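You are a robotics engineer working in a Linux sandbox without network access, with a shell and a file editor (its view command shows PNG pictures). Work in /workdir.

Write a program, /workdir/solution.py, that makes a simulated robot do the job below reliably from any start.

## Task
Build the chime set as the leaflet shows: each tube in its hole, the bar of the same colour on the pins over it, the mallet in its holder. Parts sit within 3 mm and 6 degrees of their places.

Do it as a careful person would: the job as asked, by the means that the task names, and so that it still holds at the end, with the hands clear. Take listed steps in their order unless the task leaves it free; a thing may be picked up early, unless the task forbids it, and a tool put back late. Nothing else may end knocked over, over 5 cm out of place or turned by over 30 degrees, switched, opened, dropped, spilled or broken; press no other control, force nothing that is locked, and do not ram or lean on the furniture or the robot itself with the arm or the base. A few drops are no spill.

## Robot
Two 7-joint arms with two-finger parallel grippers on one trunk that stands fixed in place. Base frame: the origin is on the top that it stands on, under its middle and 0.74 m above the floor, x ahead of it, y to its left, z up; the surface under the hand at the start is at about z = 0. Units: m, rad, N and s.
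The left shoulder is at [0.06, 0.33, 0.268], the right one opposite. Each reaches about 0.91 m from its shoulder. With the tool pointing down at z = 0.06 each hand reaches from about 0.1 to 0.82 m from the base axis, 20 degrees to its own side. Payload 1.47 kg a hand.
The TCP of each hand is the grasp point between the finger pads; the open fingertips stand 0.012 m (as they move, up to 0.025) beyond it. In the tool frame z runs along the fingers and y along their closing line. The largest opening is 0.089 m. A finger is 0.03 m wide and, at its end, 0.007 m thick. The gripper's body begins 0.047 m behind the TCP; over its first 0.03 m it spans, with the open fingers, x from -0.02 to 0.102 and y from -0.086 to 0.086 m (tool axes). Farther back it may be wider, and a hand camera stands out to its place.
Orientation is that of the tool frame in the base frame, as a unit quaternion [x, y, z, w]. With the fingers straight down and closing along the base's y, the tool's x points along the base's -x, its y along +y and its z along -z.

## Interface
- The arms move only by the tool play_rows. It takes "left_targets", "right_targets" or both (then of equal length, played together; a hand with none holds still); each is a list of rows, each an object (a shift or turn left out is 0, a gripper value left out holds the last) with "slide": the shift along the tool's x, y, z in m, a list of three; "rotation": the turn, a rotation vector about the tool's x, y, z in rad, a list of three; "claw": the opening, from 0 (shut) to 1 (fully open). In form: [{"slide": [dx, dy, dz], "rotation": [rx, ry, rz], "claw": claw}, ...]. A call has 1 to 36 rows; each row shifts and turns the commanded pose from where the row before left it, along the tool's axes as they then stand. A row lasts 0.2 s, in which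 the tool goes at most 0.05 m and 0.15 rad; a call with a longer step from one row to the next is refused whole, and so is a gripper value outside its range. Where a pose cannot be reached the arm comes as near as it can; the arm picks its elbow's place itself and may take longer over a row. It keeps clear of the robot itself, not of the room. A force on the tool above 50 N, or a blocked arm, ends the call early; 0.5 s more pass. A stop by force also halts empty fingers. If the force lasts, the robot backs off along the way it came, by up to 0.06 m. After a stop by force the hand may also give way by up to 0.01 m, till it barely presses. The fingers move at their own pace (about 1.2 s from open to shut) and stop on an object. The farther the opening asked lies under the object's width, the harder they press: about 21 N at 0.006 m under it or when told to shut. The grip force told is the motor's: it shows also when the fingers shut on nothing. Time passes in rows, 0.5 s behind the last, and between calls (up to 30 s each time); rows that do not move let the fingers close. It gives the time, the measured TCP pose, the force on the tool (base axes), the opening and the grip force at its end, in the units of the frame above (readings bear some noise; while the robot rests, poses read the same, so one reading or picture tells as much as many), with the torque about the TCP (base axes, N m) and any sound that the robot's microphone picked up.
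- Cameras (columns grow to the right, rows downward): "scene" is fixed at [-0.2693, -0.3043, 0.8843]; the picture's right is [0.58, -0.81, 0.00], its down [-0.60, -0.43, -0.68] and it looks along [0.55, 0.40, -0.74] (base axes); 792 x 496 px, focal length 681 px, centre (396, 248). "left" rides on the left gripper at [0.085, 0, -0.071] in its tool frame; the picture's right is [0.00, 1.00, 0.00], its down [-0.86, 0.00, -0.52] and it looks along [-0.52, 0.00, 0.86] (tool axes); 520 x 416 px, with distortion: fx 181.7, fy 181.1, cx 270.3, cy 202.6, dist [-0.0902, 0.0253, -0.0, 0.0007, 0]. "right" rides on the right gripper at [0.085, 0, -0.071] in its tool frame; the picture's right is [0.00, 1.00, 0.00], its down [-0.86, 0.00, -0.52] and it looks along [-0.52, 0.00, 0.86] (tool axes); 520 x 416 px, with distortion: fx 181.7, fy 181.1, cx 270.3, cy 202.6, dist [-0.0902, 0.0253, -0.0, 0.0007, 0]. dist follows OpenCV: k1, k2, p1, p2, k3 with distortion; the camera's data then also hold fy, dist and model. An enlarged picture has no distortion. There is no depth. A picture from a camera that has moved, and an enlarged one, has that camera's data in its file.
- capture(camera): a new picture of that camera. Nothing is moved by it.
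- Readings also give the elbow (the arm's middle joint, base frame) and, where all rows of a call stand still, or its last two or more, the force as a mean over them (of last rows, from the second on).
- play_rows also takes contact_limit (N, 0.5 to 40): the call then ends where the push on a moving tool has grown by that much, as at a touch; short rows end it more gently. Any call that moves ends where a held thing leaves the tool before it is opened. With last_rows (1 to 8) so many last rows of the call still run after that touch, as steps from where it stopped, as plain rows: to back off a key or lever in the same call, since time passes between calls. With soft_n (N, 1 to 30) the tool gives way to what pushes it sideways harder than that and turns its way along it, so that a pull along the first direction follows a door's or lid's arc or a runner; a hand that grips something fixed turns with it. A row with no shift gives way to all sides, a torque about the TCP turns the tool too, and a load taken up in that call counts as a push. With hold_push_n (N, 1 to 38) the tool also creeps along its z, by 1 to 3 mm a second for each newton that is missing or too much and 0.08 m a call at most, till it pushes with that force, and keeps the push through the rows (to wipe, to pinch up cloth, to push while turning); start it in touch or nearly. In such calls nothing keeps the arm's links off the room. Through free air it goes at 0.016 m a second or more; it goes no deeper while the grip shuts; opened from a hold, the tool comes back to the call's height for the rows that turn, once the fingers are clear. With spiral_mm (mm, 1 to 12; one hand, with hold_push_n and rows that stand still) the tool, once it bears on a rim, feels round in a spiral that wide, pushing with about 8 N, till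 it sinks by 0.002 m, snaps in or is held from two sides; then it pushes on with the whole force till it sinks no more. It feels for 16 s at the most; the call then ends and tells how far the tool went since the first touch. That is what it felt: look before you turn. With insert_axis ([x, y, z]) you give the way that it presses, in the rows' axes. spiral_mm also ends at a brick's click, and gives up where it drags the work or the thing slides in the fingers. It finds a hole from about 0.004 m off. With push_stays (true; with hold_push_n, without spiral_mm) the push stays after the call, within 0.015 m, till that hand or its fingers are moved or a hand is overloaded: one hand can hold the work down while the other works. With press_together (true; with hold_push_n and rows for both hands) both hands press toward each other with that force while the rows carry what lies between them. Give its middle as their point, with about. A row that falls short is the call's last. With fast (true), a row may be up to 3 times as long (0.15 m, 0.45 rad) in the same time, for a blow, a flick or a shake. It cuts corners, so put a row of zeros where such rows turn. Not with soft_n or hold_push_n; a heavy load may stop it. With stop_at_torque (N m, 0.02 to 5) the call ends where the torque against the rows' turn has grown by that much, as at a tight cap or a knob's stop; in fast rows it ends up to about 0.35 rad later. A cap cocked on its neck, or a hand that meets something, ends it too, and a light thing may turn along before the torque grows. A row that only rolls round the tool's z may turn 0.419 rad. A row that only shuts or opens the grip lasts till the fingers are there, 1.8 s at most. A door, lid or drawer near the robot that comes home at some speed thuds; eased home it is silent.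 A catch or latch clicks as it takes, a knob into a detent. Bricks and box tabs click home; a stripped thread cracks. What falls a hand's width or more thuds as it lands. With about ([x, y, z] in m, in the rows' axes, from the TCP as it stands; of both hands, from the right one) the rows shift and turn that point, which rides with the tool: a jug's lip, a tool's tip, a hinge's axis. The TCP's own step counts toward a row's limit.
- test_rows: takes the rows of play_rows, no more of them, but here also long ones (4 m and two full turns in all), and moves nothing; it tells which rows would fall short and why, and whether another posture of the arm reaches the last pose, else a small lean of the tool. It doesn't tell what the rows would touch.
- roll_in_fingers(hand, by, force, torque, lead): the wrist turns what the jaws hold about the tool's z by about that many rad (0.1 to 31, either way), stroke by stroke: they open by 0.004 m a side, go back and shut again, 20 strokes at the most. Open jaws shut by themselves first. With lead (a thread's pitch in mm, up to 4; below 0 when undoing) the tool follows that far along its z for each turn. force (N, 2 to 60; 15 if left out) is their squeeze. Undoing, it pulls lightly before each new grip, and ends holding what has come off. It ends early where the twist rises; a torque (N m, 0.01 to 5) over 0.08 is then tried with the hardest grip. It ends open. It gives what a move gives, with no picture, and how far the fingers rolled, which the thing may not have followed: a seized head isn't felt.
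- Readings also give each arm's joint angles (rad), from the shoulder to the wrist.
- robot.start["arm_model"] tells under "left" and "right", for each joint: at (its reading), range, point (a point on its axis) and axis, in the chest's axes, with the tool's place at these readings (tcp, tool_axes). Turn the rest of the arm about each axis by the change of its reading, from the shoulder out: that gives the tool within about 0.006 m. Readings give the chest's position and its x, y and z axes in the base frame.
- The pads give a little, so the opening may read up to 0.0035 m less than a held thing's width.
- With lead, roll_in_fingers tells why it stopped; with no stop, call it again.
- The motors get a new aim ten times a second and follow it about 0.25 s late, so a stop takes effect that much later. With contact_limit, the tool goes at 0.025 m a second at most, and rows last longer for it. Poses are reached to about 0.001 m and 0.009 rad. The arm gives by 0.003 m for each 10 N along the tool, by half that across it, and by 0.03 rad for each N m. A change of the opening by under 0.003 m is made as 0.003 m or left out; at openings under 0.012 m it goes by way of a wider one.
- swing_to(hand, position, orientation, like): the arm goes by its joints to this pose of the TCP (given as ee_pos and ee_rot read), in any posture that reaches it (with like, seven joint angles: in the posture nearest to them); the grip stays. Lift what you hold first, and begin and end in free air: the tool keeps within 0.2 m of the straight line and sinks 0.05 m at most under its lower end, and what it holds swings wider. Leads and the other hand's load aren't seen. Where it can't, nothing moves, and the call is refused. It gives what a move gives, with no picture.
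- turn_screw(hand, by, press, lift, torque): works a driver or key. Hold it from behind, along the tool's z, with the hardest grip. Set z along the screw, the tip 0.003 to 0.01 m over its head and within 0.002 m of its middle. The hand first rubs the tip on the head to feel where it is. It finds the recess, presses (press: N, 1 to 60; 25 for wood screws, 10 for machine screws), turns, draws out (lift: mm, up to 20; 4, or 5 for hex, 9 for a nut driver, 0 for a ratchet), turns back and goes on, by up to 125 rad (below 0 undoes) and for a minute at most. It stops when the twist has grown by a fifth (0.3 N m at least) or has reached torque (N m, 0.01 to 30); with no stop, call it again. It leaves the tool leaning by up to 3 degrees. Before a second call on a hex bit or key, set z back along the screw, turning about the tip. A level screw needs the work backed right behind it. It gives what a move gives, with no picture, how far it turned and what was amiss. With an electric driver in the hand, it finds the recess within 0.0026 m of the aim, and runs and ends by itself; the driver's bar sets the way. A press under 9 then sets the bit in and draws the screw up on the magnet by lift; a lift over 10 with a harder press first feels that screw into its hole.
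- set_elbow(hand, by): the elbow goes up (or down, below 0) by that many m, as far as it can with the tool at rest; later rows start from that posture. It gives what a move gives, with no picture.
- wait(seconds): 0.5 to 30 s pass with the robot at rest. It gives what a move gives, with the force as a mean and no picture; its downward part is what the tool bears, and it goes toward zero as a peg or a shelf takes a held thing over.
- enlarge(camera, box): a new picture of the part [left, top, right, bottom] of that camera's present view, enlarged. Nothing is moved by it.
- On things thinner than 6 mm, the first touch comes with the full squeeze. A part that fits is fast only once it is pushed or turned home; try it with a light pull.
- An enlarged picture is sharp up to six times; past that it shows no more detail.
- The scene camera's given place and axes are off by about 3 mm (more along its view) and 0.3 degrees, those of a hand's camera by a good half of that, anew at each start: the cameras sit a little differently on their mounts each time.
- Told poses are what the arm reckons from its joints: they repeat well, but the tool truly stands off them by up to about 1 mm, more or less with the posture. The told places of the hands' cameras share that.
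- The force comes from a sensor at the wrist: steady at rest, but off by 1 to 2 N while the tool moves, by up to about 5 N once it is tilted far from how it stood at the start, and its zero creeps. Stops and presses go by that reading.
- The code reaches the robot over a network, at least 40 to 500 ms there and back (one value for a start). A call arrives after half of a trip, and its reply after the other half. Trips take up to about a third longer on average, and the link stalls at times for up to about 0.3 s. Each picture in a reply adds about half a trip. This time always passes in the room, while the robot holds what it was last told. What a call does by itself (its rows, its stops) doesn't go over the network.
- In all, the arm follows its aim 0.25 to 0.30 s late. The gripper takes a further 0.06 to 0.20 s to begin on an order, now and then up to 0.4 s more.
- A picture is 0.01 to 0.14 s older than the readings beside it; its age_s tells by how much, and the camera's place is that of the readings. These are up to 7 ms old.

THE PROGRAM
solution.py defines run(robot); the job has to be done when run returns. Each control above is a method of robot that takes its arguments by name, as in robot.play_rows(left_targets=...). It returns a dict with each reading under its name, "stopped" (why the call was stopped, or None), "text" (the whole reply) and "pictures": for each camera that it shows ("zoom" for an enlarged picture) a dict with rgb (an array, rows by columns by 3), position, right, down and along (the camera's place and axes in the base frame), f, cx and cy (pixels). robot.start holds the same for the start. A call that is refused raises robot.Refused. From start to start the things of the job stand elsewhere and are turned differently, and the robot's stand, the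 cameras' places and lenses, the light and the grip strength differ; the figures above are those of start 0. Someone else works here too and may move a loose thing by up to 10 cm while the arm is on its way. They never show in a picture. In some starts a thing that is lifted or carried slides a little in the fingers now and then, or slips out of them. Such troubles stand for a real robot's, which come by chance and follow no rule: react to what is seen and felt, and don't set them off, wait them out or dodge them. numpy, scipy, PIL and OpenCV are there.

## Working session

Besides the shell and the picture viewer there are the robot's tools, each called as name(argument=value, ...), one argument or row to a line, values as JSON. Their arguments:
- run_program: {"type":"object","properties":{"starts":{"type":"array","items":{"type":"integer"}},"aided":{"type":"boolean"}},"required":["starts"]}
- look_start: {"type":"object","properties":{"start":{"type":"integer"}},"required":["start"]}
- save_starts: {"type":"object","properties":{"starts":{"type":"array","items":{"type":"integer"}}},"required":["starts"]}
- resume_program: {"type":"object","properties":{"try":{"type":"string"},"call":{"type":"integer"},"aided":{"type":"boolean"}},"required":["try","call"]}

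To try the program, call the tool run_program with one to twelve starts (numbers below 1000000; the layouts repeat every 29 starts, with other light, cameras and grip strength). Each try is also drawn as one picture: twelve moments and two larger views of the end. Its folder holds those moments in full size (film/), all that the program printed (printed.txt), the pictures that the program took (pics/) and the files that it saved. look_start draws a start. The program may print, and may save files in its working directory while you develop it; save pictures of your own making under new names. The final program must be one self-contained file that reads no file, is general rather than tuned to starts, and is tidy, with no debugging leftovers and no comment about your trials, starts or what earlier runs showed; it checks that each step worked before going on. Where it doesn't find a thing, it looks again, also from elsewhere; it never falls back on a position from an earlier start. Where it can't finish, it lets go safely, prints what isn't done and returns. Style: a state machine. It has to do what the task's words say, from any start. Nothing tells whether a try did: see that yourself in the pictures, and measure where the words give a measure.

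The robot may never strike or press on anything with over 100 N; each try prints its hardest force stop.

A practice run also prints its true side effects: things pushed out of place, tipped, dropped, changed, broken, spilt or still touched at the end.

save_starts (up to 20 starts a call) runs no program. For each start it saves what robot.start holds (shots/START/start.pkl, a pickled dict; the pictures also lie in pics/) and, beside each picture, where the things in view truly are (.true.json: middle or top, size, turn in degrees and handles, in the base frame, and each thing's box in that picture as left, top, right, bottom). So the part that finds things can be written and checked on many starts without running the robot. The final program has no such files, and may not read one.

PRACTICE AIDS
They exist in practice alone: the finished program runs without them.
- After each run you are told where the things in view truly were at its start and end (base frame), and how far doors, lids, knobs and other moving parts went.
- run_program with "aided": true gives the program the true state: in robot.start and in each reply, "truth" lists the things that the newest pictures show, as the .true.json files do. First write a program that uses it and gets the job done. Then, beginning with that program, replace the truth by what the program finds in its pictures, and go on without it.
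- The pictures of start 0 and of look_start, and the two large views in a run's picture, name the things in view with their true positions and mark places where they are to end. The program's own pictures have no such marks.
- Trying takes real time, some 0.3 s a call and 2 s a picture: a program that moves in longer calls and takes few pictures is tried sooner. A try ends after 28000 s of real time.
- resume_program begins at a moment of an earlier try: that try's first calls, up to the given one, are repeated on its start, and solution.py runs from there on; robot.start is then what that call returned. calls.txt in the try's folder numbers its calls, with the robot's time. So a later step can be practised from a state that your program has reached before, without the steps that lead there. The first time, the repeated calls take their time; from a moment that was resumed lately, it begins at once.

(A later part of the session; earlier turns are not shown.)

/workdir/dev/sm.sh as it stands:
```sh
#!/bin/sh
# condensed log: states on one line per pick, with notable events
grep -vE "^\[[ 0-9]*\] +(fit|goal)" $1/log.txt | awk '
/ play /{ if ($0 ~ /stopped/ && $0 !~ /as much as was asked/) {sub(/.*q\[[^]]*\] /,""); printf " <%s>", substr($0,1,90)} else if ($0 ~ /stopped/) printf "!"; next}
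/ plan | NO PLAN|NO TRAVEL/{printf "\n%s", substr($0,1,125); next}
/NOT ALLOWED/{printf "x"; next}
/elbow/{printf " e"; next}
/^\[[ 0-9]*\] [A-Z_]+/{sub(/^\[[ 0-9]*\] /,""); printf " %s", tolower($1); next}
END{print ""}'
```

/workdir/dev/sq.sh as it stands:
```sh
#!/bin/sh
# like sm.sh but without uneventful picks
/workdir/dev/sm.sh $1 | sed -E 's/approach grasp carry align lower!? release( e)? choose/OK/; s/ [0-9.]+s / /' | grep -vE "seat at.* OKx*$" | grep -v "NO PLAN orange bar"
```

run_program(
  starts=[16,19,21,23,24,25,27,28],
)

```text
start 16: the program ran to its end; ended at 380 s after 305 calls; force stops 0; side effects: none; picture: runs/016_start16/film.png
truly, at the start (base frame, m): resonator tube middle [0.139, -0.152, 0.014], turned 86.0 degrees; chime bar middle [0.285, 0.357, 0.025], turned -90.0 degrees; resonator tube middle [0.372, -0.129, 0.045], turned -177.0 degrees; chime bar middle [0.285, 0.269, 0.025], turned -90.0 degrees; resonator tube middle [0.286, -0.328, 0.029], turned 40.0 degrees; chime bar middle [0.285, 0.445, 0.025], turned -90.0 degrees; resonator tube middle [0.168, -0.117, 0.024], turned 159.0 degrees; chime bar middle [0.285, 0.313, 0.025], turned -90.0 degrees; resonator tube middle [0.33, -0.195, 0.033], turned -90.0 degrees; chime bar middle [0.285, 0.401, 0.025], turned -90.0 degrees; chime mallet middle [0.34, -0.27, 0.101], turned -90.0 degrees; sliding door middle [0.54, 0.069, 0.301], slid to 0.97 (shut 0.0, open 0.97); chime set leaflet middle [0.457, 0.114, 0.149], turned -90.0 degrees; chime frame middle [0.285, 0.077, 0.064], turned -90.0 degrees; chime work board middle [0.285, 0.08, 0.026], turned -90.0 degrees
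truly, at the end (base frame, m): resonator tube middle [0.285, 0.178, 0.061], turned -67.0 degrees; chime bar middle [0.284, 0.178, 0.107], turned -90.0 degrees; resonator tube middle [0.286, 0.132, 0.065], turned -178.0 degrees; chime bar middle [0.285, 0.132, 0.107], turned -90.0 degrees; resonator tube middle [0.285, 0.089, 0.069], turned 79.0 degrees; chime bar middle [0.286, 0.089, 0.107], turned -90.0 degrees; resonator tube middle [0.285, 0.044, 0.074], turned 100.0 degrees; chime bar middle [0.285, 0.043, 0.107], turned -90.0 degrees; resonator tube middle [0.285, -0.003, 0.077], turned -120.0 degrees; chime bar middle [0.286, -0.002, 0.107], turned -90.0 degrees; chime mallet middle [0.337, -0.061, 0.146], turned -106.0 degrees
truly, parts that move: sliding door slides from 0 (shut) to 970 (open) mm: 970 at the start, 970 to 970 on the way, 970 at the end
The chime set is built.

start 19: the program ran to its end; ended at 542 s after 384 calls; force stops 0; side effects: none; picture: runs/016_start19/film.png
truly, at the start (base frame, m): resonator tube middle [0.148, -0.107, 0.038], turned -56.0 degrees; chime bar middle [0.285, 0.407, 0.025], turned -90.0 degrees; resonator tube middle [0.354, -0.089, 0.045], turned -124.0 degrees; chime bar middle [0.285, 0.319, 0.025], turned -90.0 degrees; resonator tube middle [0.224, -0.303, 0.014], turned -5.0 degrees; chime bar middle [0.285, 0.495, 0.025], turned -90.0 degrees; resonator tube middle [0.224, -0.075, 0.036], turned 176.0 degrees; chime bar middle [0.285, 0.363, 0.025], turned -90.0 degrees; resonator tube middle [0.292, -0.079, 0.033], turned 0.0 degrees; chime bar middle [0.285, 0.451, 0.025], turned -90.0 degrees; chime mallet middle [0.34, -0.22, 0.101], turned -90.0 degrees; sliding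 door middle [0.54, 0.119, 0.301], slid to 0.97 (shut 0.0, open 0.97); chime set leaflet middle [0.456, 0.13, 0.149], turned -90.0 degrees; chime frame middle [0.285, 0.127, 0.064], turned -90.0 degrees; chime work board middle [0.285, 0.13, 0.026], turned -90.0 degrees
truly, at the end (base frame, m): resonator tube middle [0.285, 0.228, 0.061], turned -72.0 degrees; chime bar middle [0.285, 0.227, 0.107], turned -90.0 degrees; resonator tube middle [0.285, 0.183, 0.065], turned -180.0 degrees; chime bar middle [0.285, 0.183, 0.107], turned -90.0 degrees; resonator tube middle [0.286, 0.139, 0.069], turned 100.0 degrees; chime bar middle [0.285, 0.138, 0.107], turned -90.0 degrees; resonator tube middle [0.285, 0.093, 0.074], turned 114.0 degrees; chime bar middle [0.285, 0.093, 0.107], turned -90.0 degrees; resonator tube middle [0.285, 0.048, 0.077], turned -41.0 degrees; chime bar middle [0.285, 0.048, 0.107], turned -90.0 degrees; chime mallet middle [0.334, -0.013, 0.146], turned -105.0 degrees; chime frame middle [0.285, 0.127, 0.064], turned -90.0 degrees; sliding door middle [0.54, 0.119, 0.301], slid to 0.97 (shut 0.0, open 0.97); chime set leaflet middle [0.456, 0.13, 0.149], turned -90.0 degrees
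truly, parts that move: sliding door slides from 0 (shut) to 970 (open) mm: 970 at the start, 970 to 970 on the way, 970 at the end
Not in place: the mallet leans in its holder.

start 21: the program ran to its end; ended at 631 s after 295 calls; force stops 0; side effects: none; picture: runs/016_start21/film.png
truly, at the start (base frame, m): resonator tube middle [0.149, -0.108, 0.038], turned 107.0 degrees; chime bar middle [0.285, 0.407, 0.025], turned -90.0 degrees; resonator tube middle [0.37, -0.055, 0.045], turned 12.0 degrees; chime bar middle [0.285, 0.319, 0.025], turned -90.0 degrees; resonator tube middle [0.155, -0.22, 0.014], turned 89.0 degrees; chime bar middle [0.285, 0.495, 0.025], turned -90.0 degrees; resonator tube middle [0.282, -0.124, 0.036], turned -88.0 degrees; chime bar middle [0.285, 0.363, 0.025], turned -90.0 degrees; resonator tube middle [0.402, -0.164, 0.021], turned -157.0 degrees; chime bar middle [0.285, 0.451, 0.025], turned -90.0 degrees; chime mallet middle [0.34, -0.22, 0.101], turned -90.0 degrees; sliding door middle [0.54, 0.119, 0.301], slid to 0.97 (shut 0.0, open 0.97); chime set leaflet middle [0.456, 0.13, 0.149], turned -90.0 degrees; chime frame middle [0.285, 0.127, 0.064], turned -90.0 degrees; chime work board middle [0.285, 0.13, 0.026], turned -90.0 degrees
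truly, at the end (base frame, m): resonator tube middle [0.286, 0.227, 0.061], turned 50.0 degrees; chime bar middle [0.285, 0.407, 0.025], turned -90.0 degrees; resonator tube middle [0.286, 0.183, 0.065], turned -49.0 degrees; chime bar middle [0.285, 0.319, 0.025], turned -90.0 degrees; resonator tube middle [0.215, -0.197, 0.041], turned 30.0 degrees; chime bar middle [0.285, 0.495, 0.025], turned -90.0 degrees; resonator tube middle [0.286, 0.093, 0.074], turned -143.0 degrees; chime bar middle [0.285, 0.363, 0.025], turned -90.0 degrees; resonator tube middle [0.286, 0.048, 0.077], turned -167.0 degrees; chime bar middle [0.285, 0.451, 0.025], turned -90.0 degrees; chime mallet middle [0.34, -0.22, 0.101], turned -90.0 degrees; chime frame middle [0.285, 0.127, 0.064], turned -90.0 degrees; chime work board middle [0.285, 0.13, 0.026], turned -90.0 degrees; chime set leaflet middle [0.456, 0.13, 0.149], turned -90.0 degrees; sliding door middle [0.54, 0.119, 0.301], slid to 0.97 (shut 0.0, open 0.97)
truly, parts that move: sliding door slides from 0 (shut) to 970 (open) mm: 970 at the start, 970 to 970 on the way, 970 at the end
Not in place: yellow tube, red bar, orange bar, yellow bar, green bar, blue bar, mallet.

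start 23: the program ran to its end; ended at 602 s after 383 calls; force stops 0; side effects: none; picture: runs/016_start23/film.png
truly, at the start (base frame, m): resonator tube middle [0.135, -0.118, 0.038], turned 77.0 degrees; chime bar middle [0.285, 0.407, 0.025], turned -90.0 degrees; resonator tube middle [0.335, -0.07, 0.045], turned -90.0 degrees; chime bar middle [0.285, 0.319, 0.025], turned -90.0 degrees; resonator tube middle [0.256, -0.181, 0.041], turned -166.0 degrees; chime bar middle [0.285, 0.495, 0.025], turned -90.0 degrees; resonator tube middle [0.282, -0.112, 0.036], turned 87.0 degrees; chime bar middle [0.285, 0.363, 0.025], turned -90.0 degrees; resonator tube middle [0.147, -0.023, 0.014], turned 58.0 degrees; chime bar middle [0.285, 0.451, 0.025], turned -90.0 degrees; chime mallet middle [0.34, -0.22, 0.101], turned -90.0 degrees; sliding door middle [0.54, 0.119, 0.301], slid to 0.97 (shut 0.0, open 0.97); chime set leaflet middle [0.456, 0.13, 0.149], turned -90.0 degrees; chime frame middle [0.285, 0.127, 0.064], turned -90.0 degrees; chime work board middle [0.285, 0.13, 0.026], turned -90.0 degrees
truly, at the end (base frame, m): resonator tube middle [0.285, 0.228, 0.061], turned -16.0 degrees; chime bar middle [0.285, 0.228, 0.107], turned -90.0 degrees; resonator tube middle [0.285, 0.183, 0.065], turned -143.0 degrees; chime bar middle [0.285, 0.182, 0.107], turned -90.0 degrees; resonator tube middle [0.285, 0.138, 0.069], turned 158.0 degrees; chime bar middle [0.285, 0.137, 0.107], turned -90.0 degrees; resonator tube middle [0.285, 0.094, 0.074], turned 41.0 degrees; chime bar middle [0.285, 0.093, 0.107], turned -90.0 degrees; resonator tube middle [0.285, 0.048, 0.077], turned 90.0 degrees; chime bar middle [0.286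, 0.047, 0.107], turned -90.0 degrees; chime mallet middle [0.336, -0.012, 0.146], turned -106.0 degrees; chime frame middle [0.285, 0.127, 0.064], turned -90.0 degrees; sliding door middle [0.54, 0.119, 0.301], slid to 0.97 (shut 0.0, open 0.97); chime set leaflet middle [0.456, 0.13, 0.149], turned -90.0 degrees
truly, parts that move: sliding door slides from 0 (shut) to 970 (open) mm: 970 at the start, 970 to 970 on the way, 970 at the end
The chime set is built.

start 24: the program ran to its end; ended at 728 s after 528 calls; force stops 0; side effects: none; picture: runs/016_start24/film.png
truly, at the start (base frame, m): resonator tube middle [0.185, -0.18, 0.05], turned -90.0 degrees; chime bar middle [0.235, 0.357, 0.025], turned -90.0 degrees; resonator tube middle [0.254, -0.112, 0.045], turned -16.0 degrees; chime bar middle [0.235, 0.269, 0.025], turned -90.0 degrees; resonator tube middle [0.206, -0.289, 0.041], turned -166.0 degrees; chime bar middle [0.235, 0.445, 0.025], turned -90.0 degrees; resonator tube middle [0.37, -0.273, 0.014], turned -104.0 degrees; chime bar middle [0.235, 0.313, 0.025], turned -90.0 degrees; resonator tube middle [0.137, -0.14, 0.033], turned 170.0 degrees; chime bar middle [0.235, 0.401, 0.025], turned -90.0 degrees; chime mallet middle [0.29, -0.27, 0.101], turned -90.0 degrees; sliding door middle [0.49, 0.069, 0.301], slid to 0.97 (shut 0.0, open 0.97); chime set leaflet middle [0.406, 0.08, 0.149], turned -90.0 degrees; chime frame middle [0.235, 0.077, 0.064], turned -90.0 degrees; chime work board middle [0.235, 0.08, 0.026], turned -90.0 degrees
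truly, at the end (base frame, m): resonator tube middle [0.236, 0.179, 0.061], turned -124.0 degrees; chime bar middle [0.235, 0.178, 0.107], turned -90.0 degrees; resonator tube middle [0.236, 0.133, 0.065], turned -63.0 degrees; chime bar middle [0.235, 0.269, 0.025], turned -90.0 degrees; resonator tube middle [0.236, 0.089, 0.069], turned -164.0 degrees; chime bar middle [0.235, 0.088, 0.107], turned -90.0 degrees; resonator tube middle [0.113, -0.177, 0.02], turned 89.0 degrees; chime bar middle [0.235, 0.313, 0.025], turned -90.0 degrees; resonator tube middle [0.236, -0.002, 0.077], turned 110.0 degrees; chime bar middle [0.235, -0.002, 0.107], turned -90.0 degrees; chime mallet middle [0.285, -0.06, 0.146], turned -105.0 degrees; cd case middle [0.282, 0.774, 0.513], turned -90.0 degrees; cd case middle [0.277, 0.786, 0.513], turned -90.0 degrees; iron heat dial middle [0.33, 0.875, 0.159], turned to 0.0 degrees (shut 0.0, open 270.0)
truly, parts that move: sliding door slides from 0 (shut) to 970 (open) mm: 970 at the start, 970 to 970 on the way, 970 at the end; iron heat dial turns from 0 (shut) to 270 (open) degrees: 0 at the start, 0 to 0 on the way, 0 at the end
Not in place: green tube, orange bar, green bar.

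start 25: the program ran to its end; ended at 835 s after 510 calls; force stops 0; side effects: none; picture: runs/016_start25/film.png
truly, at the start (base frame, m): resonator tube middle [0.235, -0.13, 0.05], turned -90.0 degrees; chime bar middle [0.285, 0.407, 0.025], turned -90.0 degrees; resonator tube middle [0.335, -0.07, 0.045], turned -90.0 degrees; chime bar middle [0.285, 0.319, 0.025], turned -90.0 degrees; resonator tube middle [0.156, -0.251, 0.014], turned -92.0 degrees; chime bar middle [0.285, 0.495, 0.025], turned -90.0 degrees; resonator tube middle [0.16, 0.221, 0.014], turned -136.0 degrees; chime bar middle [0.285, 0.363, 0.025], turned -90.0 degrees; resonator tube middle [0.373, -0.166, 0.033], turned -14.0 degrees; chime bar middle [0.285, 0.451, 0.025], turned -90.0 degrees; chime mallet middle [0.34, -0.22, 0.101], turned -90.0 degrees; sliding door middle [0.54, 0.119, 0.301], slid to 0.97 (shut 0.0, open 0.97); chime set leaflet middle [0.456, 0.13, 0.149], turned -90.0 degrees; chime frame middle [0.285, 0.127, 0.064], turned -90.0 degrees; chime work board middle [0.285, 0.13, 0.026], turned -90.0 degrees
truly, at the end (base frame, m): resonator tube middle [0.285, 0.228, 0.061], turned -86.0 degrees; chime bar middle [0.285, 0.228, 0.107], turned -90.0 degrees; resonator tube middle [0.285, 0.184, 0.065], turned -140.0 degrees; chime bar middle [0.284, 0.182, 0.107], turned -90.0 degrees; resonator tube middle [0.285, 0.139, 0.069], turned 148.0 degrees; chime bar middle [0.286, 0.138, 0.107], turned -90.0 degrees; resonator tube middle [0.285, 0.093, 0.074], turned -36.0 degrees; chime bar middle [0.285, 0.093, 0.107], turned -90.0 degrees; resonator tube middle [0.285, 0.048, 0.077], turned -30.0 degrees; chime bar middle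 [0.285, 0.048, 0.107], turned -90.0 degrees; chime mallet middle [0.336, -0.012, 0.146], turned -106.0 degrees; chime frame middle [0.285, 0.127, 0.064], turned -90.0 degrees; sliding door middle [0.54, 0.119, 0.301], slid to 0.97 (shut 0.0, open 0.97); chime set leaflet middle [0.456, 0.13, 0.149], turned -90.0 degrees
truly, parts that move: sliding door slides from 0 (shut) to 970 (open) mm: 970 at the start, 970 to 970 on the way, 970 at the end
The chime set is built.

start 27: the program ran to its end; ended at 499 s after 347 calls; force stops 0; side effects: none; picture: runs/016_start27/film.png
truly, at the start (base frame, m): resonator tube middle [0.142, -0.109, 0.038], turned 24.0 degrees; chime bar middle [0.285, 0.407, 0.025], turned -90.0 degrees; resonator tube middle [0.34, -0.058, 0.045], turned -24.0 degrees; chime bar middle [0.285, 0.319, 0.025], turned -90.0 degrees; resonator tube middle [0.159, -0.246, 0.029], turned -93.0 degrees; chime bar middle [0.285, 0.495, 0.025], turned -90.0 degrees; resonator tube middle [0.42, -0.114, 0.014], turned 97.0 degrees; chime bar middle [0.285, 0.363, 0.025], turned -90.0 degrees; resonator tube middle [0.375, -0.173, 0.033], turned -90.0 degrees; chime bar middle [0.285, 0.451, 0.025], turned -90.0 degrees; chime mallet middle [0.34, -0.22, 0.101], turned -90.0 degrees; sliding door middle [0.54, 0.119, 0.301], slid to 0.97 (shut 0.0, open 0.97); chime set leaflet middle [0.456, 0.13, 0.149], turned -90.0 degrees; chime frame middle [0.285, 0.127, 0.064], turned -90.0 degrees; chime work board middle [0.285, 0.13, 0.026], turned -90.0 degrees
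truly, at the end (base frame, m): resonator tube middle [0.285, 0.228, 0.061], turned -22.0 degrees; chime bar middle [0.285, 0.228, 0.107], turned -90.0 degrees; resonator tube middle [0.285, 0.183, 0.065], turned -101.0 degrees; chime bar middle [0.285, 0.182, 0.107], turned -90.0 degrees; resonator tube middle [0.285, 0.138, 0.069], turned -158.0 degrees; chime bar middle [0.285, 0.138, 0.107], turned -90.0 degrees; resonator tube middle [0.284, 0.093, 0.074], turned -144.0 degrees; chime bar middle [0.286, 0.093, 0.107], turned -90.0 degrees; resonator tube middle [0.285, 0.048, 0.077], turned -109.0 degrees; chime bar middle [0.286, 0.048, 0.107], turned -90.0 degrees; chime mallet middle [0.334, -0.011, 0.146], turned -105.0 degrees; chime frame middle [0.285, 0.127, 0.064], turned -90.0 degrees; sliding door middle [0.54, 0.119, 0.301], slid to 0.97 (shut 0.0, open 0.97); chime set leaflet middle [0.457, 0.131, 0.149], turned -89.0 degrees
truly, parts that move: sliding door slides from 0 (shut) to 970 (open) mm: 970 at the start, 970 to 970 on the way, 970 at the end
The chime set is built.

start 28: the program ran to its end; ended at 874 s after 471 calls; force stops 0; side effects: none; picture: runs/016_start28/film.png
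truly, at the start (base frame, m): resonator tube middle [0.204, -0.058, 0.05], turned -73.0 degrees; chime bar middle [0.285, 0.457, 0.025], turned -90.0 degrees; resonator tube middle [0.36, -0.021, 0.045], turned 89.0 degrees; chime bar middle [0.285, 0.369, 0.025], turned -90.0 degrees; resonator tube middle [0.188, -0.151, 0.041], turned 28.0 degrees; chime bar middle [0.285, 0.545, 0.025], turned -90.0 degrees; resonator tube middle [0.433, -0.202, 0.014], turned -100.0 degrees; chime bar middle [0.285, 0.413, 0.025], turned -90.0 degrees; resonator tube middle [0.371, -0.117, 0.033], turned -59.0 degrees; chime bar middle [0.285, 0.501, 0.025], turned -90.0 degrees; chime mallet middle [0.34, -0.17, 0.101], turned -90.0 degrees; sliding door middle [0.54, 0.169, 0.301], slid to 0.97 (shut 0.0, open 0.97); chime set leaflet middle [0.456, 0.18, 0.149], turned -90.0 degrees; chime frame middle [0.285, 0.177, 0.064], turned -90.0 degrees; chime work board middle [0.285, 0.18, 0.026], turned -90.0 degrees
truly, at the end (base frame, m): resonator tube middle [0.286, 0.278, 0.061], turned -119.0 degrees; chime bar middle [0.285, 0.457, 0.025], turned -90.0 degrees; resonator tube middle [0.285, 0.233, 0.065], turned 36.0 degrees; chime bar middle [0.285, 0.369, 0.025], turned -90.0 degrees; resonator tube middle [0.286, 0.188, 0.069], turned -22.0 degrees; chime bar middle [0.285, 0.545, 0.025], turned -90.0 degrees; resonator tube middle [0.248, -0.076, 0.036], turned -48.0 degrees; chime bar middle [0.285, 0.413, 0.025], turned -90.0 degrees; resonator tube middle [0.286, 0.098, 0.077], turned 31.0 degrees; chime bar middle [0.285, 0.501, 0.025], turned -90.0 degrees; chime mallet middle [0.122, -0.217, 0.014], turned -69.0 degrees; chime frame middle [0.285, 0.177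, 0.064], turned -90.0 degrees; sliding door middle [0.54, 0.169, 0.301], slid to 0.97 (shut 0.0, open 0.97); chime set leaflet middle [0.456, 0.18, 0.149], turned -90.0 degrees; chime work board middle [0.285, 0.18, 0.026], turned -90.0 degrees
truly, parts that move: sliding door slides from 0 (shut) to 970 (open) mm: 970 at the start, 970 to 970 on the way, 970 at the end
Not in place: green tube, red bar, orange bar, yellow bar, green bar, blue bar, mallet.
```

```bash
cd /workdir; for k in 21 28; do echo == $k; dev/sq.sh runs/016_start$k | cut -c1-220 | head -60; done
```

```text
== 21
 find_frame survey e choose
[ 257  192]   plan yellow tube right lay down at[ 134.2 -219.6   32.3] [179 -26   0] w30/42 c0.9 OK
[ 288  228]   plan yellow tube right stand up at[ 186.4 -128.    44.2] [180  27   0] w30/42 c0.9 OK
[ 329  260]   NO TRAVEL right [ 247.8 -257.5  100.2] [121 -61  -1] [ 1.3 -0.2 -1.6  2.7  0.5  1.3  0.4] -> [ 280. -478.  340.
[ 330  260]   NO TRAVEL right [ 247.8 -257.5  100.2] [121 -61  -1] [ 1.3 -0.2 -1.6  2.7  0.5  1.3  0.4] -> [ 280. -478.  340.
[ 330  260]   NO TRAVEL right [ 247.8 -257.5  100.2] [121 -61  -1] [ 1.3 -0.2 -1.6  2.7  0.5  1.3  0.4] -> [ 280. -478.  340.
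[ 330  260]   NO TRAVEL right [ 247.8 -257.5  100.2] [121 -61  -1] [ 1.3 -0.2 -1.6  2.7  0.5  1.3  0.4] -> [ 280. -478.  340.
[ 331  260]   NO TRAVEL right [ 247.8 -257.5  100.2] [121 -61  -1] [ 1.3 -0.2 -1.6  2.7  0.5  1.3  0.4] -> [ 280. -478.  340.
[ 331  260]   NO TRAVEL right [ 247.8 -257.5  100.2] [121 -61  -1] [ 1.3 -0.2 -1.6  2.7  0.5  1.3  0.4] -> [ 280. -478.  340.
[ 332  260]   NO TRAVEL right [ 247.8 -257.5  100.2] [121 -61  -1] [ 1.3 -0.2 -1.6  2.7  0.5  1.3  0.4] -> [ 280. -478.  340.
[ 332  260]   NO TRAVEL right [ 247.8 -257.5  100.2] [121 -61  -1] [ 1.3 -0.2 -1.6  2.7  0.5  1.3  0.4] -> [ 280. -478.  340.
[ 338  260]   NO TRAVEL right [ 247.8 -257.5  100.2] [121 -61  -1] [ 1.3 -0.2 -1.6  2.7  0.5  1.3  0.4] -> [ 280. -478.  340.
[ 338  260]   NO TRAVEL right [ 247.8 -257.5  100.2] [121 -61  -1] [ 1.3 -0.2 -1.6  2.7  0.5  1.3  0.4] -> [ 280. -478.  340.
[ 338  260]   NO TRAVEL right [ 247.8 -257.5  100.2] [121 -61  -1] [ 1.3 -0.2 -1.6  2.7  0.5  1.3  0.4] -> [ 280. -478.  340.
[ 338  260]   NO TRAVEL right [ 247.8 -257.5  100.2] [121 -61  -1] [ 1.3 -0.2 -1.6  2.7  0.5  1.3  0.4] -> [ 280. -478.  340.
[ 350  260]   NO TRAVEL right [ 247.8 -257.5  100.2] [121 -61  -1] [ 1.3 -0.2 -1.6  2.7  0.5  1.3  0.4] -> [ 280. -478.  340.
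[ 350  260]   NO TRAVEL right [ 247.8 -257.5  100.2] [121 -61  -1] [ 1.3 -0.2 -1.6  2.7  0.5  1.3  0.4] -> [ 280. -478.  340.
[ 353  260]   NO TRAVEL right [ 247.8 -257.5  100.2] [121 -61  -1] [ 1.3 -0.2 -1.6  2.7  0.5  1.3  0.4] -> [ 280. -478.  340.
[ 354  260]   NO TRAVEL right [ 247.8 -257.5  100.2] [121 -61  -1] [ 1.3 -0.2 -1.6  2.7  0.5  1.3  0.4] -> [ 280. -478.  340.
[ 359  260]   NO TRAVEL right [ 247.8 -257.5  100.2] [121 -61  -1] [ 1.3 -0.2 -1.6  2.7  0.5  1.3  0.4] -> [ 280. -478.  340.
[ 360  260]   NO TRAVEL right [ 247.8 -257.5  100.2] [121 -61  -1] [ 1.3 -0.2 -1.6  2.7  0.5  1.3  0.4] -> [ 280. -478.  340.
[ 361  260]   NO TRAVEL right [ 247.8 -257.5  100.2] [121 -61  -1] [ 1.3 -0.2 -1.6  2.7  0.5  1.3  0.4] -> [ 280. -478.  340.
[ 361  260]   NO TRAVEL right [ 247.8 -257.5  100.2] [121 -61  -1] [ 1.3 -0.2 -1.6  2.7  0.5  1.3  0.4] -> [ 280. -478.  340.
[ 364  260]   NO TRAVEL right [ 247.8 -257.5  100.2] [121 -61  -1] [ 1.3 -0.2 -1.6  2.7  0.5  1.3  0.4] -> [ 280. -478.  340.
[ 365  260]   NO TRAVEL right [ 247.8 -257.5  100.2] [121 -61  -1] [ 1.3 -0.2 -1.6  2.7  0.5  1.3  0.4] -> [ 280. -478.  340.
[ 368  260]   NO TRAVEL right [ 247.8 -257.5  100.2] [121 -61  -1] [ 1.3 -0.2 -1.6  2.7  0.5  1.3  0.4] -> [ 280. -478.  340.
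[ 368  260]   NO TRAVEL right [ 247.8 -257.5  100.2] [121 -61  -1] [ 1.3 -0.2 -1.6  2.7  0.5  1.3  0.4] -> [ 280. -478.  340.
[ 374  260]   NO TRAVEL right [ 247.8 -257.5  100.2] [121 -61  -1] [ 1.3 -0.2 -1.6  2.7  0.5  1.3  0.4] -> [ 280. -478.  340.
[ 374  260]   NO TRAVEL right [ 247.8 -257.5  100.2] [121 -61  -1] [ 1.3 -0.2 -1.6  2.7  0.5  1.3  0.4] -> [ 280. -478.  340.
[ 378  260]   NO TRAVEL right [ 247.8 -257.5  100.2] [121 -61  -1] [ 1.3 -0.2 -1.6  2.7  0.5  1.3  0.4] -> [ 280. -478.  340.
[ 378  260]   NO TRAVEL right [ 247.8 -257.5  100.2] [121 -61  -1] [ 1.3 -0.2 -1.6  2.7  0.5  1.3  0.4] -> [ 280. -478.  340.
[ 391  260]   NO TRAVEL right [ 247.8 -257.5  100.2] [121 -61  -1] [ 1.3 -0.2 -1.6  2.7  0.5  1.3  0.4] -> [ 280. -478.  340.
[ 391  260]   NO TRAVEL right [ 247.8 -257.5  100.2] [121 -61  -1] [ 1.3 -0.2 -1.6  2.7  0.5  1.3  0.4] -> [ 280. -478.  340.
[ 394  260]   NO TRAVEL right [ 247.8 -257.5  100.2] [121 -61  -1] [ 1.3 -0.2 -1.6  2.7  0.5  1.3  0.4] -> [ 280. -478.  340.
[ 394  260]   NO TRAVEL right [ 247.8 -257.5  100.2] [121 -61  -1] [ 1.3 -0.2 -1.6  2.7  0.5  1.3  0.4] -> [ 280. -478.  340.
[ 400  260]   NO TRAVEL right [ 247.8 -257.5  100.2] [121 -61  -1] [ 1.3 -0.2 -1.6  2.7  0.5  1.3  0.4] -> [ 280. -478.  340.
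[ 400  260]   NO TRAVEL right [ 247.8 -257.5  100.2] [121 -61  -1] [ 1.3 -0.2 -1.6  2.7  0.5  1.3  0.4] -> [ 280. -478.  340.
[ 401  260]   NO TRAVEL right [ 247.8 -257.5  100.2] [121 -61  -1] [ 1.3 -0.2 -1.6  2.7  0.5  1.3  0.4] -> [ 280. -478.  340.
[ 401  260]   NO TRAVEL right [ 247.8 -257.5  100.2] [121 -61  -1] [ 1.3 -0.2 -1.6  2.7  0.5  1.3  0.4] -> [ 280. -478.  340.
[ 404  260]   NO TRAVEL right [ 247.8 -257.5  100.2] [121 -61  -1] [ 1.3 -0.2 -1.6  2.7  0.5  1.3  0.4] -> [ 280. -478.  340.
[ 404  260]   NO TRAVEL right [ 247.8 -257.5  100.2] [121 -61  -1] [ 1.3 -0.2 -1.6  2.7  0.5  1.3  0.4] -> [ 280. -478.  340.
[ 409  260]   NO TRAVEL right [ 247.8 -257.5  100.2] [121 -61  -1] [ 1.3 -0.2 -1.6  2.7  0.5  1.3  0.4] -> [ 280. -478.  340.
[ 409  260]   NO TRAVEL right [ 247.8 -257.5  100.2] [121 -61  -1] [ 1.3 -0.2 -1.6  2.7  0.5  1.3  0.4] -> [ 280. -478.  340.
[ 409  260]   NO TRAVEL right [ 247.8 -257.5  100.2] [121 -61  -1] [ 1.3 -0.2 -1.6  2.7  0.5  1.3  0.4] -> [ 280. -478.  340.
[ 410  260]   NO TRAVEL right [ 247.8 -257.5  100.2] [121 -61  -1] [ 1.3 -0.2 -1.6  2.7  0.5  1.3  0.4] -> [ 280. -478.  340.
[ 410  260]   NO TRAVEL right [ 247.8 -257.5  100.2] [121 -61  -1] [ 1.3 -0.2 -1.6  2.7  0.5  1.3  0.4] -> [ 280. -478.  340.
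[ 412  260]   NO TRAVEL right [ 247.8 -257.5  100.2] [121 -61  -1] [ 1.3 -0.2 -1.6  2.7  0.5  1.3  0.4] -> [ 280. -478.  340.
[ 417  260]   NO TRAVEL right [ 247.8 -257.5  100.2] [121 -61  -1] [ 1.3 -0.2 -1.6  2.7  0.5  1.3  0.4] -> [ 280. -478.  340.
[ 417  260]   NO TRAVEL right [ 247.8 -257.5  100.2] [121 -61  -1] [ 1.3 -0.2 -1.6  2.7  0.5  1.3  0.4] -> [ 280. -478.  340.
[ 418  260]   NO TRAVEL right [ 247.8 -257.5  100.2] [121 -61  -1] [ 1.3 -0.2 -1.6  2.7  0.5  1.3  0.4] -> [ 280. -478.  340.
[ 420  260]   NO TRAVEL right [ 247.8 -257.5  100.2] [121 -61  -1] [ 1.3 -0.2 -1.6  2.7  0.5  1.3  0.4] -> [ 280. -478.  340.
[ 431  260]   NO TRAVEL right [ 247.8 -257.5  100.2] [121 -61  -1] [ 1.3 -0.2 -1.6  2.7  0.5  1.3  0.4] -> [ 280. -478.  340.
[ 432  260]   NO TRAVEL right [ 247.8 -257.5  100.2] [121 -61  -1] [ 1.3 -0.2 -1.6  2.7  0.5  1.3  0.4] -> [ 280. -478.  340.
[ 436  260]   NO TRAVEL right [ 247.8 -257.5  100.2] [121 -61  -1] [ 1.3 -0.2 -1.6  2.7  0.5  1.3  0.4] -> [ 280. -478.  340.
[ 436  260]   NO TRAVEL right [ 247.8 -257.5  100.2] [121 -61  -1] [ 1.3 -0.2 -1.6  2.7  0.5  1.3  0.4] -> [ 280. -478.  340.
[ 439  260]   NO TRAVEL right [ 247.8 -257.5  100.2] [121 -61  -1] [ 1.3 -0.2 -1.6  2.7  0.5  1.3  0.4] -> [ 280. -478.  340.
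[ 439  260]   NO TRAVEL right [ 247.8 -257.5  100.2] [121 -61  -1] [ 1.3 -0.2 -1.6  2.7  0.5  1.3  0.4] -> [ 280. -478.  340.
[ 445  260]   NO TRAVEL right [ 247.8 -257.5  100.2] [121 -61  -1] [ 1.3 -0.2 -1.6  2.7  0.5  1.3  0.4] -> [ 280. -478.  340.
[ 445  260]   NO TRAVEL right [ 247.8 -257.5  100.2] [121 -61  -1] [ 1.3 -0.2 -1.6  2.7  0.5  1.3  0.4] -> [ 280. -478.  340.
[ 448  260]   NO TRAVEL right [ 247.8 -257.5  100.2] [121 -61  -1] [ 1.3 -0.2 -1.6  2.7  0.5  1.3  0.4] -> [ 280. -478.  340.
== 28
 find_frame survey choose
[  85   60]   plan orange tube right seat at[361.5 -21.7  89. ] [-120    0    0] w30/42 c0.0 approach grasp carry <stopped in row 1 (right hand): the held thing left the tool; the commanded pose is now the> recover choos
[ 290  222]   plan green tube right lay down at[ 432.9 -203.9   30.5] [ 84 -11  -4] w48/60 c1.7 approach grasp carry <stopped in row 22 (right hand): the held thing left the tool; the commanded pose is now th> recover ch
[ 325  249]   plan green tube right stand up at[ 295.4 -146.7   44.2] [-122  -33    0] w30/42 c2.1 OK
[ 373  283]   NO TRAVEL right [ 249.7 -120.8   88.2] [-90  50   0] [ 1.9 -1.9 -1.4  2.9  1.6 -1.  -3.1] -> [ 280. -478.  340.
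[ 373  283]   NO TRAVEL right [ 249.7 -120.8   88.2] [-90  50   0] [ 1.9 -1.9 -1.4  2.9  1.6 -1.  -3.1] -> [ 280. -478.  340.
[ 374  283]   NO TRAVEL right [ 249.7 -120.8   88.2] [-90  50   0] [ 1.9 -1.9 -1.4  2.9  1.6 -1.  -3.1] -> [ 280. -478.  340.
[ 375  283]   NO TRAVEL right [ 249.7 -120.8   88.2] [-90  50   0] [ 1.9 -1.9 -1.4  2.9  1.6 -1.  -3.1] -> [ 280. -478.  340.
[ 375  283]   NO TRAVEL right [ 249.7 -120.8   88.2] [-90  50   0] [ 1.9 -1.9 -1.4  2.9  1.6 -1.  -3.1] -> [ 280. -478.  340.
[ 376  283]   NO TRAVEL right [ 249.7 -120.8   88.2] [-90  50   0] [ 1.9 -1.9 -1.4  2.9  1.6 -1.  -3.1] -> [ 280. -478.  340.
[ 377  283]   NO TRAVEL right [ 249.7 -120.8   88.2] [-90  50   0] [ 1.9 -1.9 -1.4  2.9  1.6 -1.  -3.1] -> [ 280. -478.  340.
[ 377  283]   NO TRAVEL right [ 249.7 -120.8   88.2] [-90  50   0] [ 1.9 -1.9 -1.4  2.9  1.6 -1.  -3.1] -> [ 280. -478.  340.
[ 378  283]   NO TRAVEL right [ 249.7 -120.8   88.2] [-90  50   0] [ 1.9 -1.9 -1.4  2.9  1.6 -1.  -3.1] -> [ 280. -478.  340.
[ 378  283]   NO TRAVEL right [ 249.7 -120.8   88.2] [-90  50   0] [ 1.9 -1.9 -1.4  2.9  1.6 -1.  -3.1] -> [ 280. -478.  340.
[ 381  283]   NO TRAVEL right [ 249.7 -120.8   88.2] [-90  50   0] [ 1.9 -1.9 -1.4  2.9  1.6 -1.  -3.1] -> [ 280. -478.  340.
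[ 381  283]   NO TRAVEL right [ 249.7 -120.8   88.2] [-90  50   0] [ 1.9 -1.9 -1.4  2.9  1.6 -1.  -3.1] -> [ 280. -478.  340.
[ 385  283]   NO TRAVEL right [ 249.7 -120.8   88.2] [-90  50   0] [ 1.9 -1.9 -1.4  2.9  1.6 -1.  -3.1] -> [ 280. -478.  340.
[ 385  283]   NO TRAVEL right [ 249.7 -120.8   88.2] [-90  50   0] [ 1.9 -1.9 -1.4  2.9  1.6 -1.  -3.1] -> [ 280. -478.  340.
[ 396  283]   plan green tube right stand up at[250.8 -78.9  71. ] [-120    0    0] w30/42 c0.0 OK
[ 429  331]   NO TRAVEL right [250.6 -75.3 130.4] [-120    0    1] [ 3.  -0.3 -1.9  2.2  2.8 -0.9 -2.9] -> [ 280. -478.  340.
[ 430  331]   NO TRAVEL right [250.6 -75.3 130.4] [-120    0    1] [ 3.  -0.3 -1.9  2.2  2.8 -0.9 -2.9] -> [ 280. -478.  340.
[ 430  331]   NO TRAVEL right [250.6 -75.3 130.4] [-120    0    1] [ 3.  -0.3 -1.9  2.2  2.8 -0.9 -2.9] -> [ 280. -478.  340.
[ 431  331]   NO TRAVEL right [250.6 -75.3 130.4] [-120    0    1] [ 3.  -0.3 -1.9  2.2  2.8 -0.9 -2.9] -> [ 280. -478.  340.
[ 431  331]   NO TRAVEL right [250.6 -75.3 130.4] [-120    0    1] [ 3.  -0.3 -1.9  2.2  2.8 -0.9 -2.9] -> [ 280. -478.  340.
[ 431  331]   NO TRAVEL right [250.6 -75.3 130.4] [-120    0    1] [ 3.  -0.3 -1.9  2.2  2.8 -0.9 -2.9] -> [ 280. -478.  340.
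[ 432  331]   NO TRAVEL right [250.6 -75.3 130.4] [-120    0    1] [ 3.  -0.3 -1.9  2.2  2.8 -0.9 -2.9] -> [ 280. -478.  340.
[ 433  331]   NO TRAVEL right [250.6 -75.3 130.4] [-120    0    1] [ 3.  -0.3 -1.9  2.2  2.8 -0.9 -2.9] -> [ 280. -478.  340.
[ 433  331]   NO TRAVEL right [250.6 -75.3 130.4] [-120    0    1] [ 3.  -0.3 -1.9  2.2  2.8 -0.9 -2.9] -> [ 280. -478.  340.
[ 433  331]   NO TRAVEL right [250.6 -75.3 130.4] [-120    0    1] [ 3.  -0.3 -1.9  2.2  2.8 -0.9 -2.9] -> [ 280. -478.  340.
[ 434  331]   NO TRAVEL right [250.6 -75.3 130.4] [-120    0    1] [ 3.  -0.3 -1.9  2.2  2.8 -0.9 -2.9] -> [ 280. -478.  340.
[ 434  331]   NO TRAVEL right [250.6 -75.3 130.4] [-120    0    1] [ 3.  -0.3 -1.9  2.2  2.8 -0.9 -2.9] -> [ 280. -478.  340.
[ 436  331]   NO TRAVEL right [250.6 -75.3 130.4] [-120    0    1] [ 3.  -0.3 -1.9  2.2  2.8 -0.9 -2.9] -> [ 280. -478.  340.
[ 436  331]   NO TRAVEL right [250.6 -75.3 130.4] [-120    0    1] [ 3.  -0.3 -1.9  2.2  2.8 -0.9 -2.9] -> [ 280. -478.  340.
[ 443  331]   plan green tube right stand up at[252.2 -76.6  70.9] [-120    0    0] w30/42 c0.0 OK
[ 475  367]   NO TRAVEL right [250.7 -76.9 130.5] [-120    0    1] [ 2.9 -0.3 -1.8  2.2  2.7 -0.9 -2.8] -> [ 280. -478.  340.
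[ 475  367]   NO TRAVEL right [250.7 -76.9 130.5] [-120    0    1] [ 2.9 -0.3 -1.8  2.2  2.7 -0.9 -2.8] -> [ 280. -478.  340.
[ 476  367]   NO TRAVEL right [250.7 -76.9 130.5] [-120    0    1] [ 2.9 -0.3 -1.8  2.2  2.7 -0.9 -2.8] -> [ 280. -478.  340.
[ 476  367]   NO TRAVEL right [250.7 -76.9 130.5] [-120    0    1] [ 2.9 -0.3 -1.8  2.2  2.7 -0.9 -2.8] -> [ 280. -478.  340.
[ 477  367]   NO TRAVEL right [250.7 -76.9 130.5] [-120    0    1] [ 2.9 -0.3 -1.8  2.2  2.7 -0.9 -2.8] -> [ 280. -478.  340.
[ 477  367]   NO TRAVEL right [250.7 -76.9 130.5] [-120    0    1] [ 2.9 -0.3 -1.8  2.2  2.7 -0.9 -2.8] -> [ 280. -478.  340.
[ 478  367]   NO TRAVEL right [250.7 -76.9 130.5] [-120    0    1] [ 2.9 -0.3 -1.8  2.2  2.7 -0.9 -2.8] -> [ 280. -478.  340.
[ 479  367]   NO TRAVEL right [250.7 -76.9 130.5] [-120    0    1] [ 2.9 -0.3 -1.8  2.2  2.7 -0.9 -2.8] -> [ 280. -478.  340.
[ 479  367]   NO TRAVEL right [250.7 -76.9 130.5] [-120    0    1] [ 2.9 -0.3 -1.8  2.2  2.7 -0.9 -2.8] -> [ 280. -478.  340.
[ 480  367]   NO TRAVEL right [250.7 -76.9 130.5] [-120    0    1] [ 2.9 -0.3 -1.8  2.2  2.7 -0.9 -2.8] -> [ 280. -478.  340.
[ 481  367]   NO TRAVEL right [250.7 -76.9 130.5] [-120    0    1] [ 2.9 -0.3 -1.8  2.2  2.7 -0.9 -2.8] -> [ 280. -478.  340.
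[ 481  367]   NO TRAVEL right [250.7 -76.9 130.5] [-120    0    1] [ 2.9 -0.3 -1.8  2.2  2.7 -0.9 -2.8] -> [ 280. -478.  340.
[ 483  367]   NO TRAVEL right [250.7 -76.9 130.5] [-120    0    1] [ 2.9 -0.3 -1.8  2.2  2.7 -0.9 -2.8] -> [ 280. -478.  340.
[ 483  367]   NO TRAVEL right [250.7 -76.9 130.5] [-120    0    1] [ 2.9 -0.3 -1.8  2.2  2.7 -0.9 -2.8] -> [ 280. -478.  340.
[ 490  367]   plan green tube right stand up at[253.1 -77.   70.9] [-120    0    0] w30/42 c0.0 OK
[ 516  404]   NO TRAVEL right [252.5 -74.1 127.6] [-120   -2    0] [ 3.  -0.4 -1.9  2.2  2.7 -0.9 -2.8] -> [ 280. -478.  340.
[ 516  404]   NO TRAVEL right [252.5 -74.1 127.6] [-120   -2    0] [ 3.  -0.4 -1.9  2.2  2.7 -0.9 -2.8] -> [ 280. -478.  340.
[ 517  404]   NO TRAVEL right [252.5 -74.1 127.6] [-120   -2    0] [ 3.  -0.4 -1.9  2.2  2.7 -0.9 -2.8] -> [ 280. -478.  340.
[ 517  404]   NO TRAVEL right [252.5 -74.1 127.6] [-120   -2    0] [ 3.  -0.4 -1.9  2.2  2.7 -0.9 -2.8] -> [ 280. -478.  340.
[ 517  404]   NO TRAVEL right [252.5 -74.1 127.6] [-120   -2    0] [ 3.  -0.4 -1.9  2.2  2.7 -0.9 -2.8] -> [ 280. -478.  340.
[ 518  404]   NO TRAVEL right [252.5 -74.1 127.6] [-120   -2    0] [ 3.  -0.4 -1.9  2.2  2.7 -0.9 -2.8] -> [ 280. -478.  340.
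[ 518  404]   NO TRAVEL right [252.5 -74.1 127.6] [-120   -2    0] [ 3.  -0.4 -1.9  2.2  2.7 -0.9 -2.8] -> [ 280. -478.  340.
[ 519  404]   NO TRAVEL right [252.5 -74.1 127.6] [-120   -2    0] [ 3.  -0.4 -1.9  2.2  2.7 -0.9 -2.8] -> [ 280. -478.  340.
[ 519  404]   NO TRAVEL right [252.5 -74.1 127.6] [-120   -2    0] [ 3.  -0.4 -1.9  2.2  2.7 -0.9 -2.8] -> [ 280. -478.  340.
[ 519  404]   NO TRAVEL right [252.5 -74.1 127.6] [-120   -2    0] [ 3.  -0.4 -1.9  2.2  2.7 -0.9 -2.8] -> [ 280. -478.  340.
[ 520  404]   NO TRAVEL right [252.5 -74.1 127.6] [-120   -2    0] [ 3.  -0.4 -1.9  2.2  2.7 -0.9 -2.8] -> [ 280. -478.  340.
```

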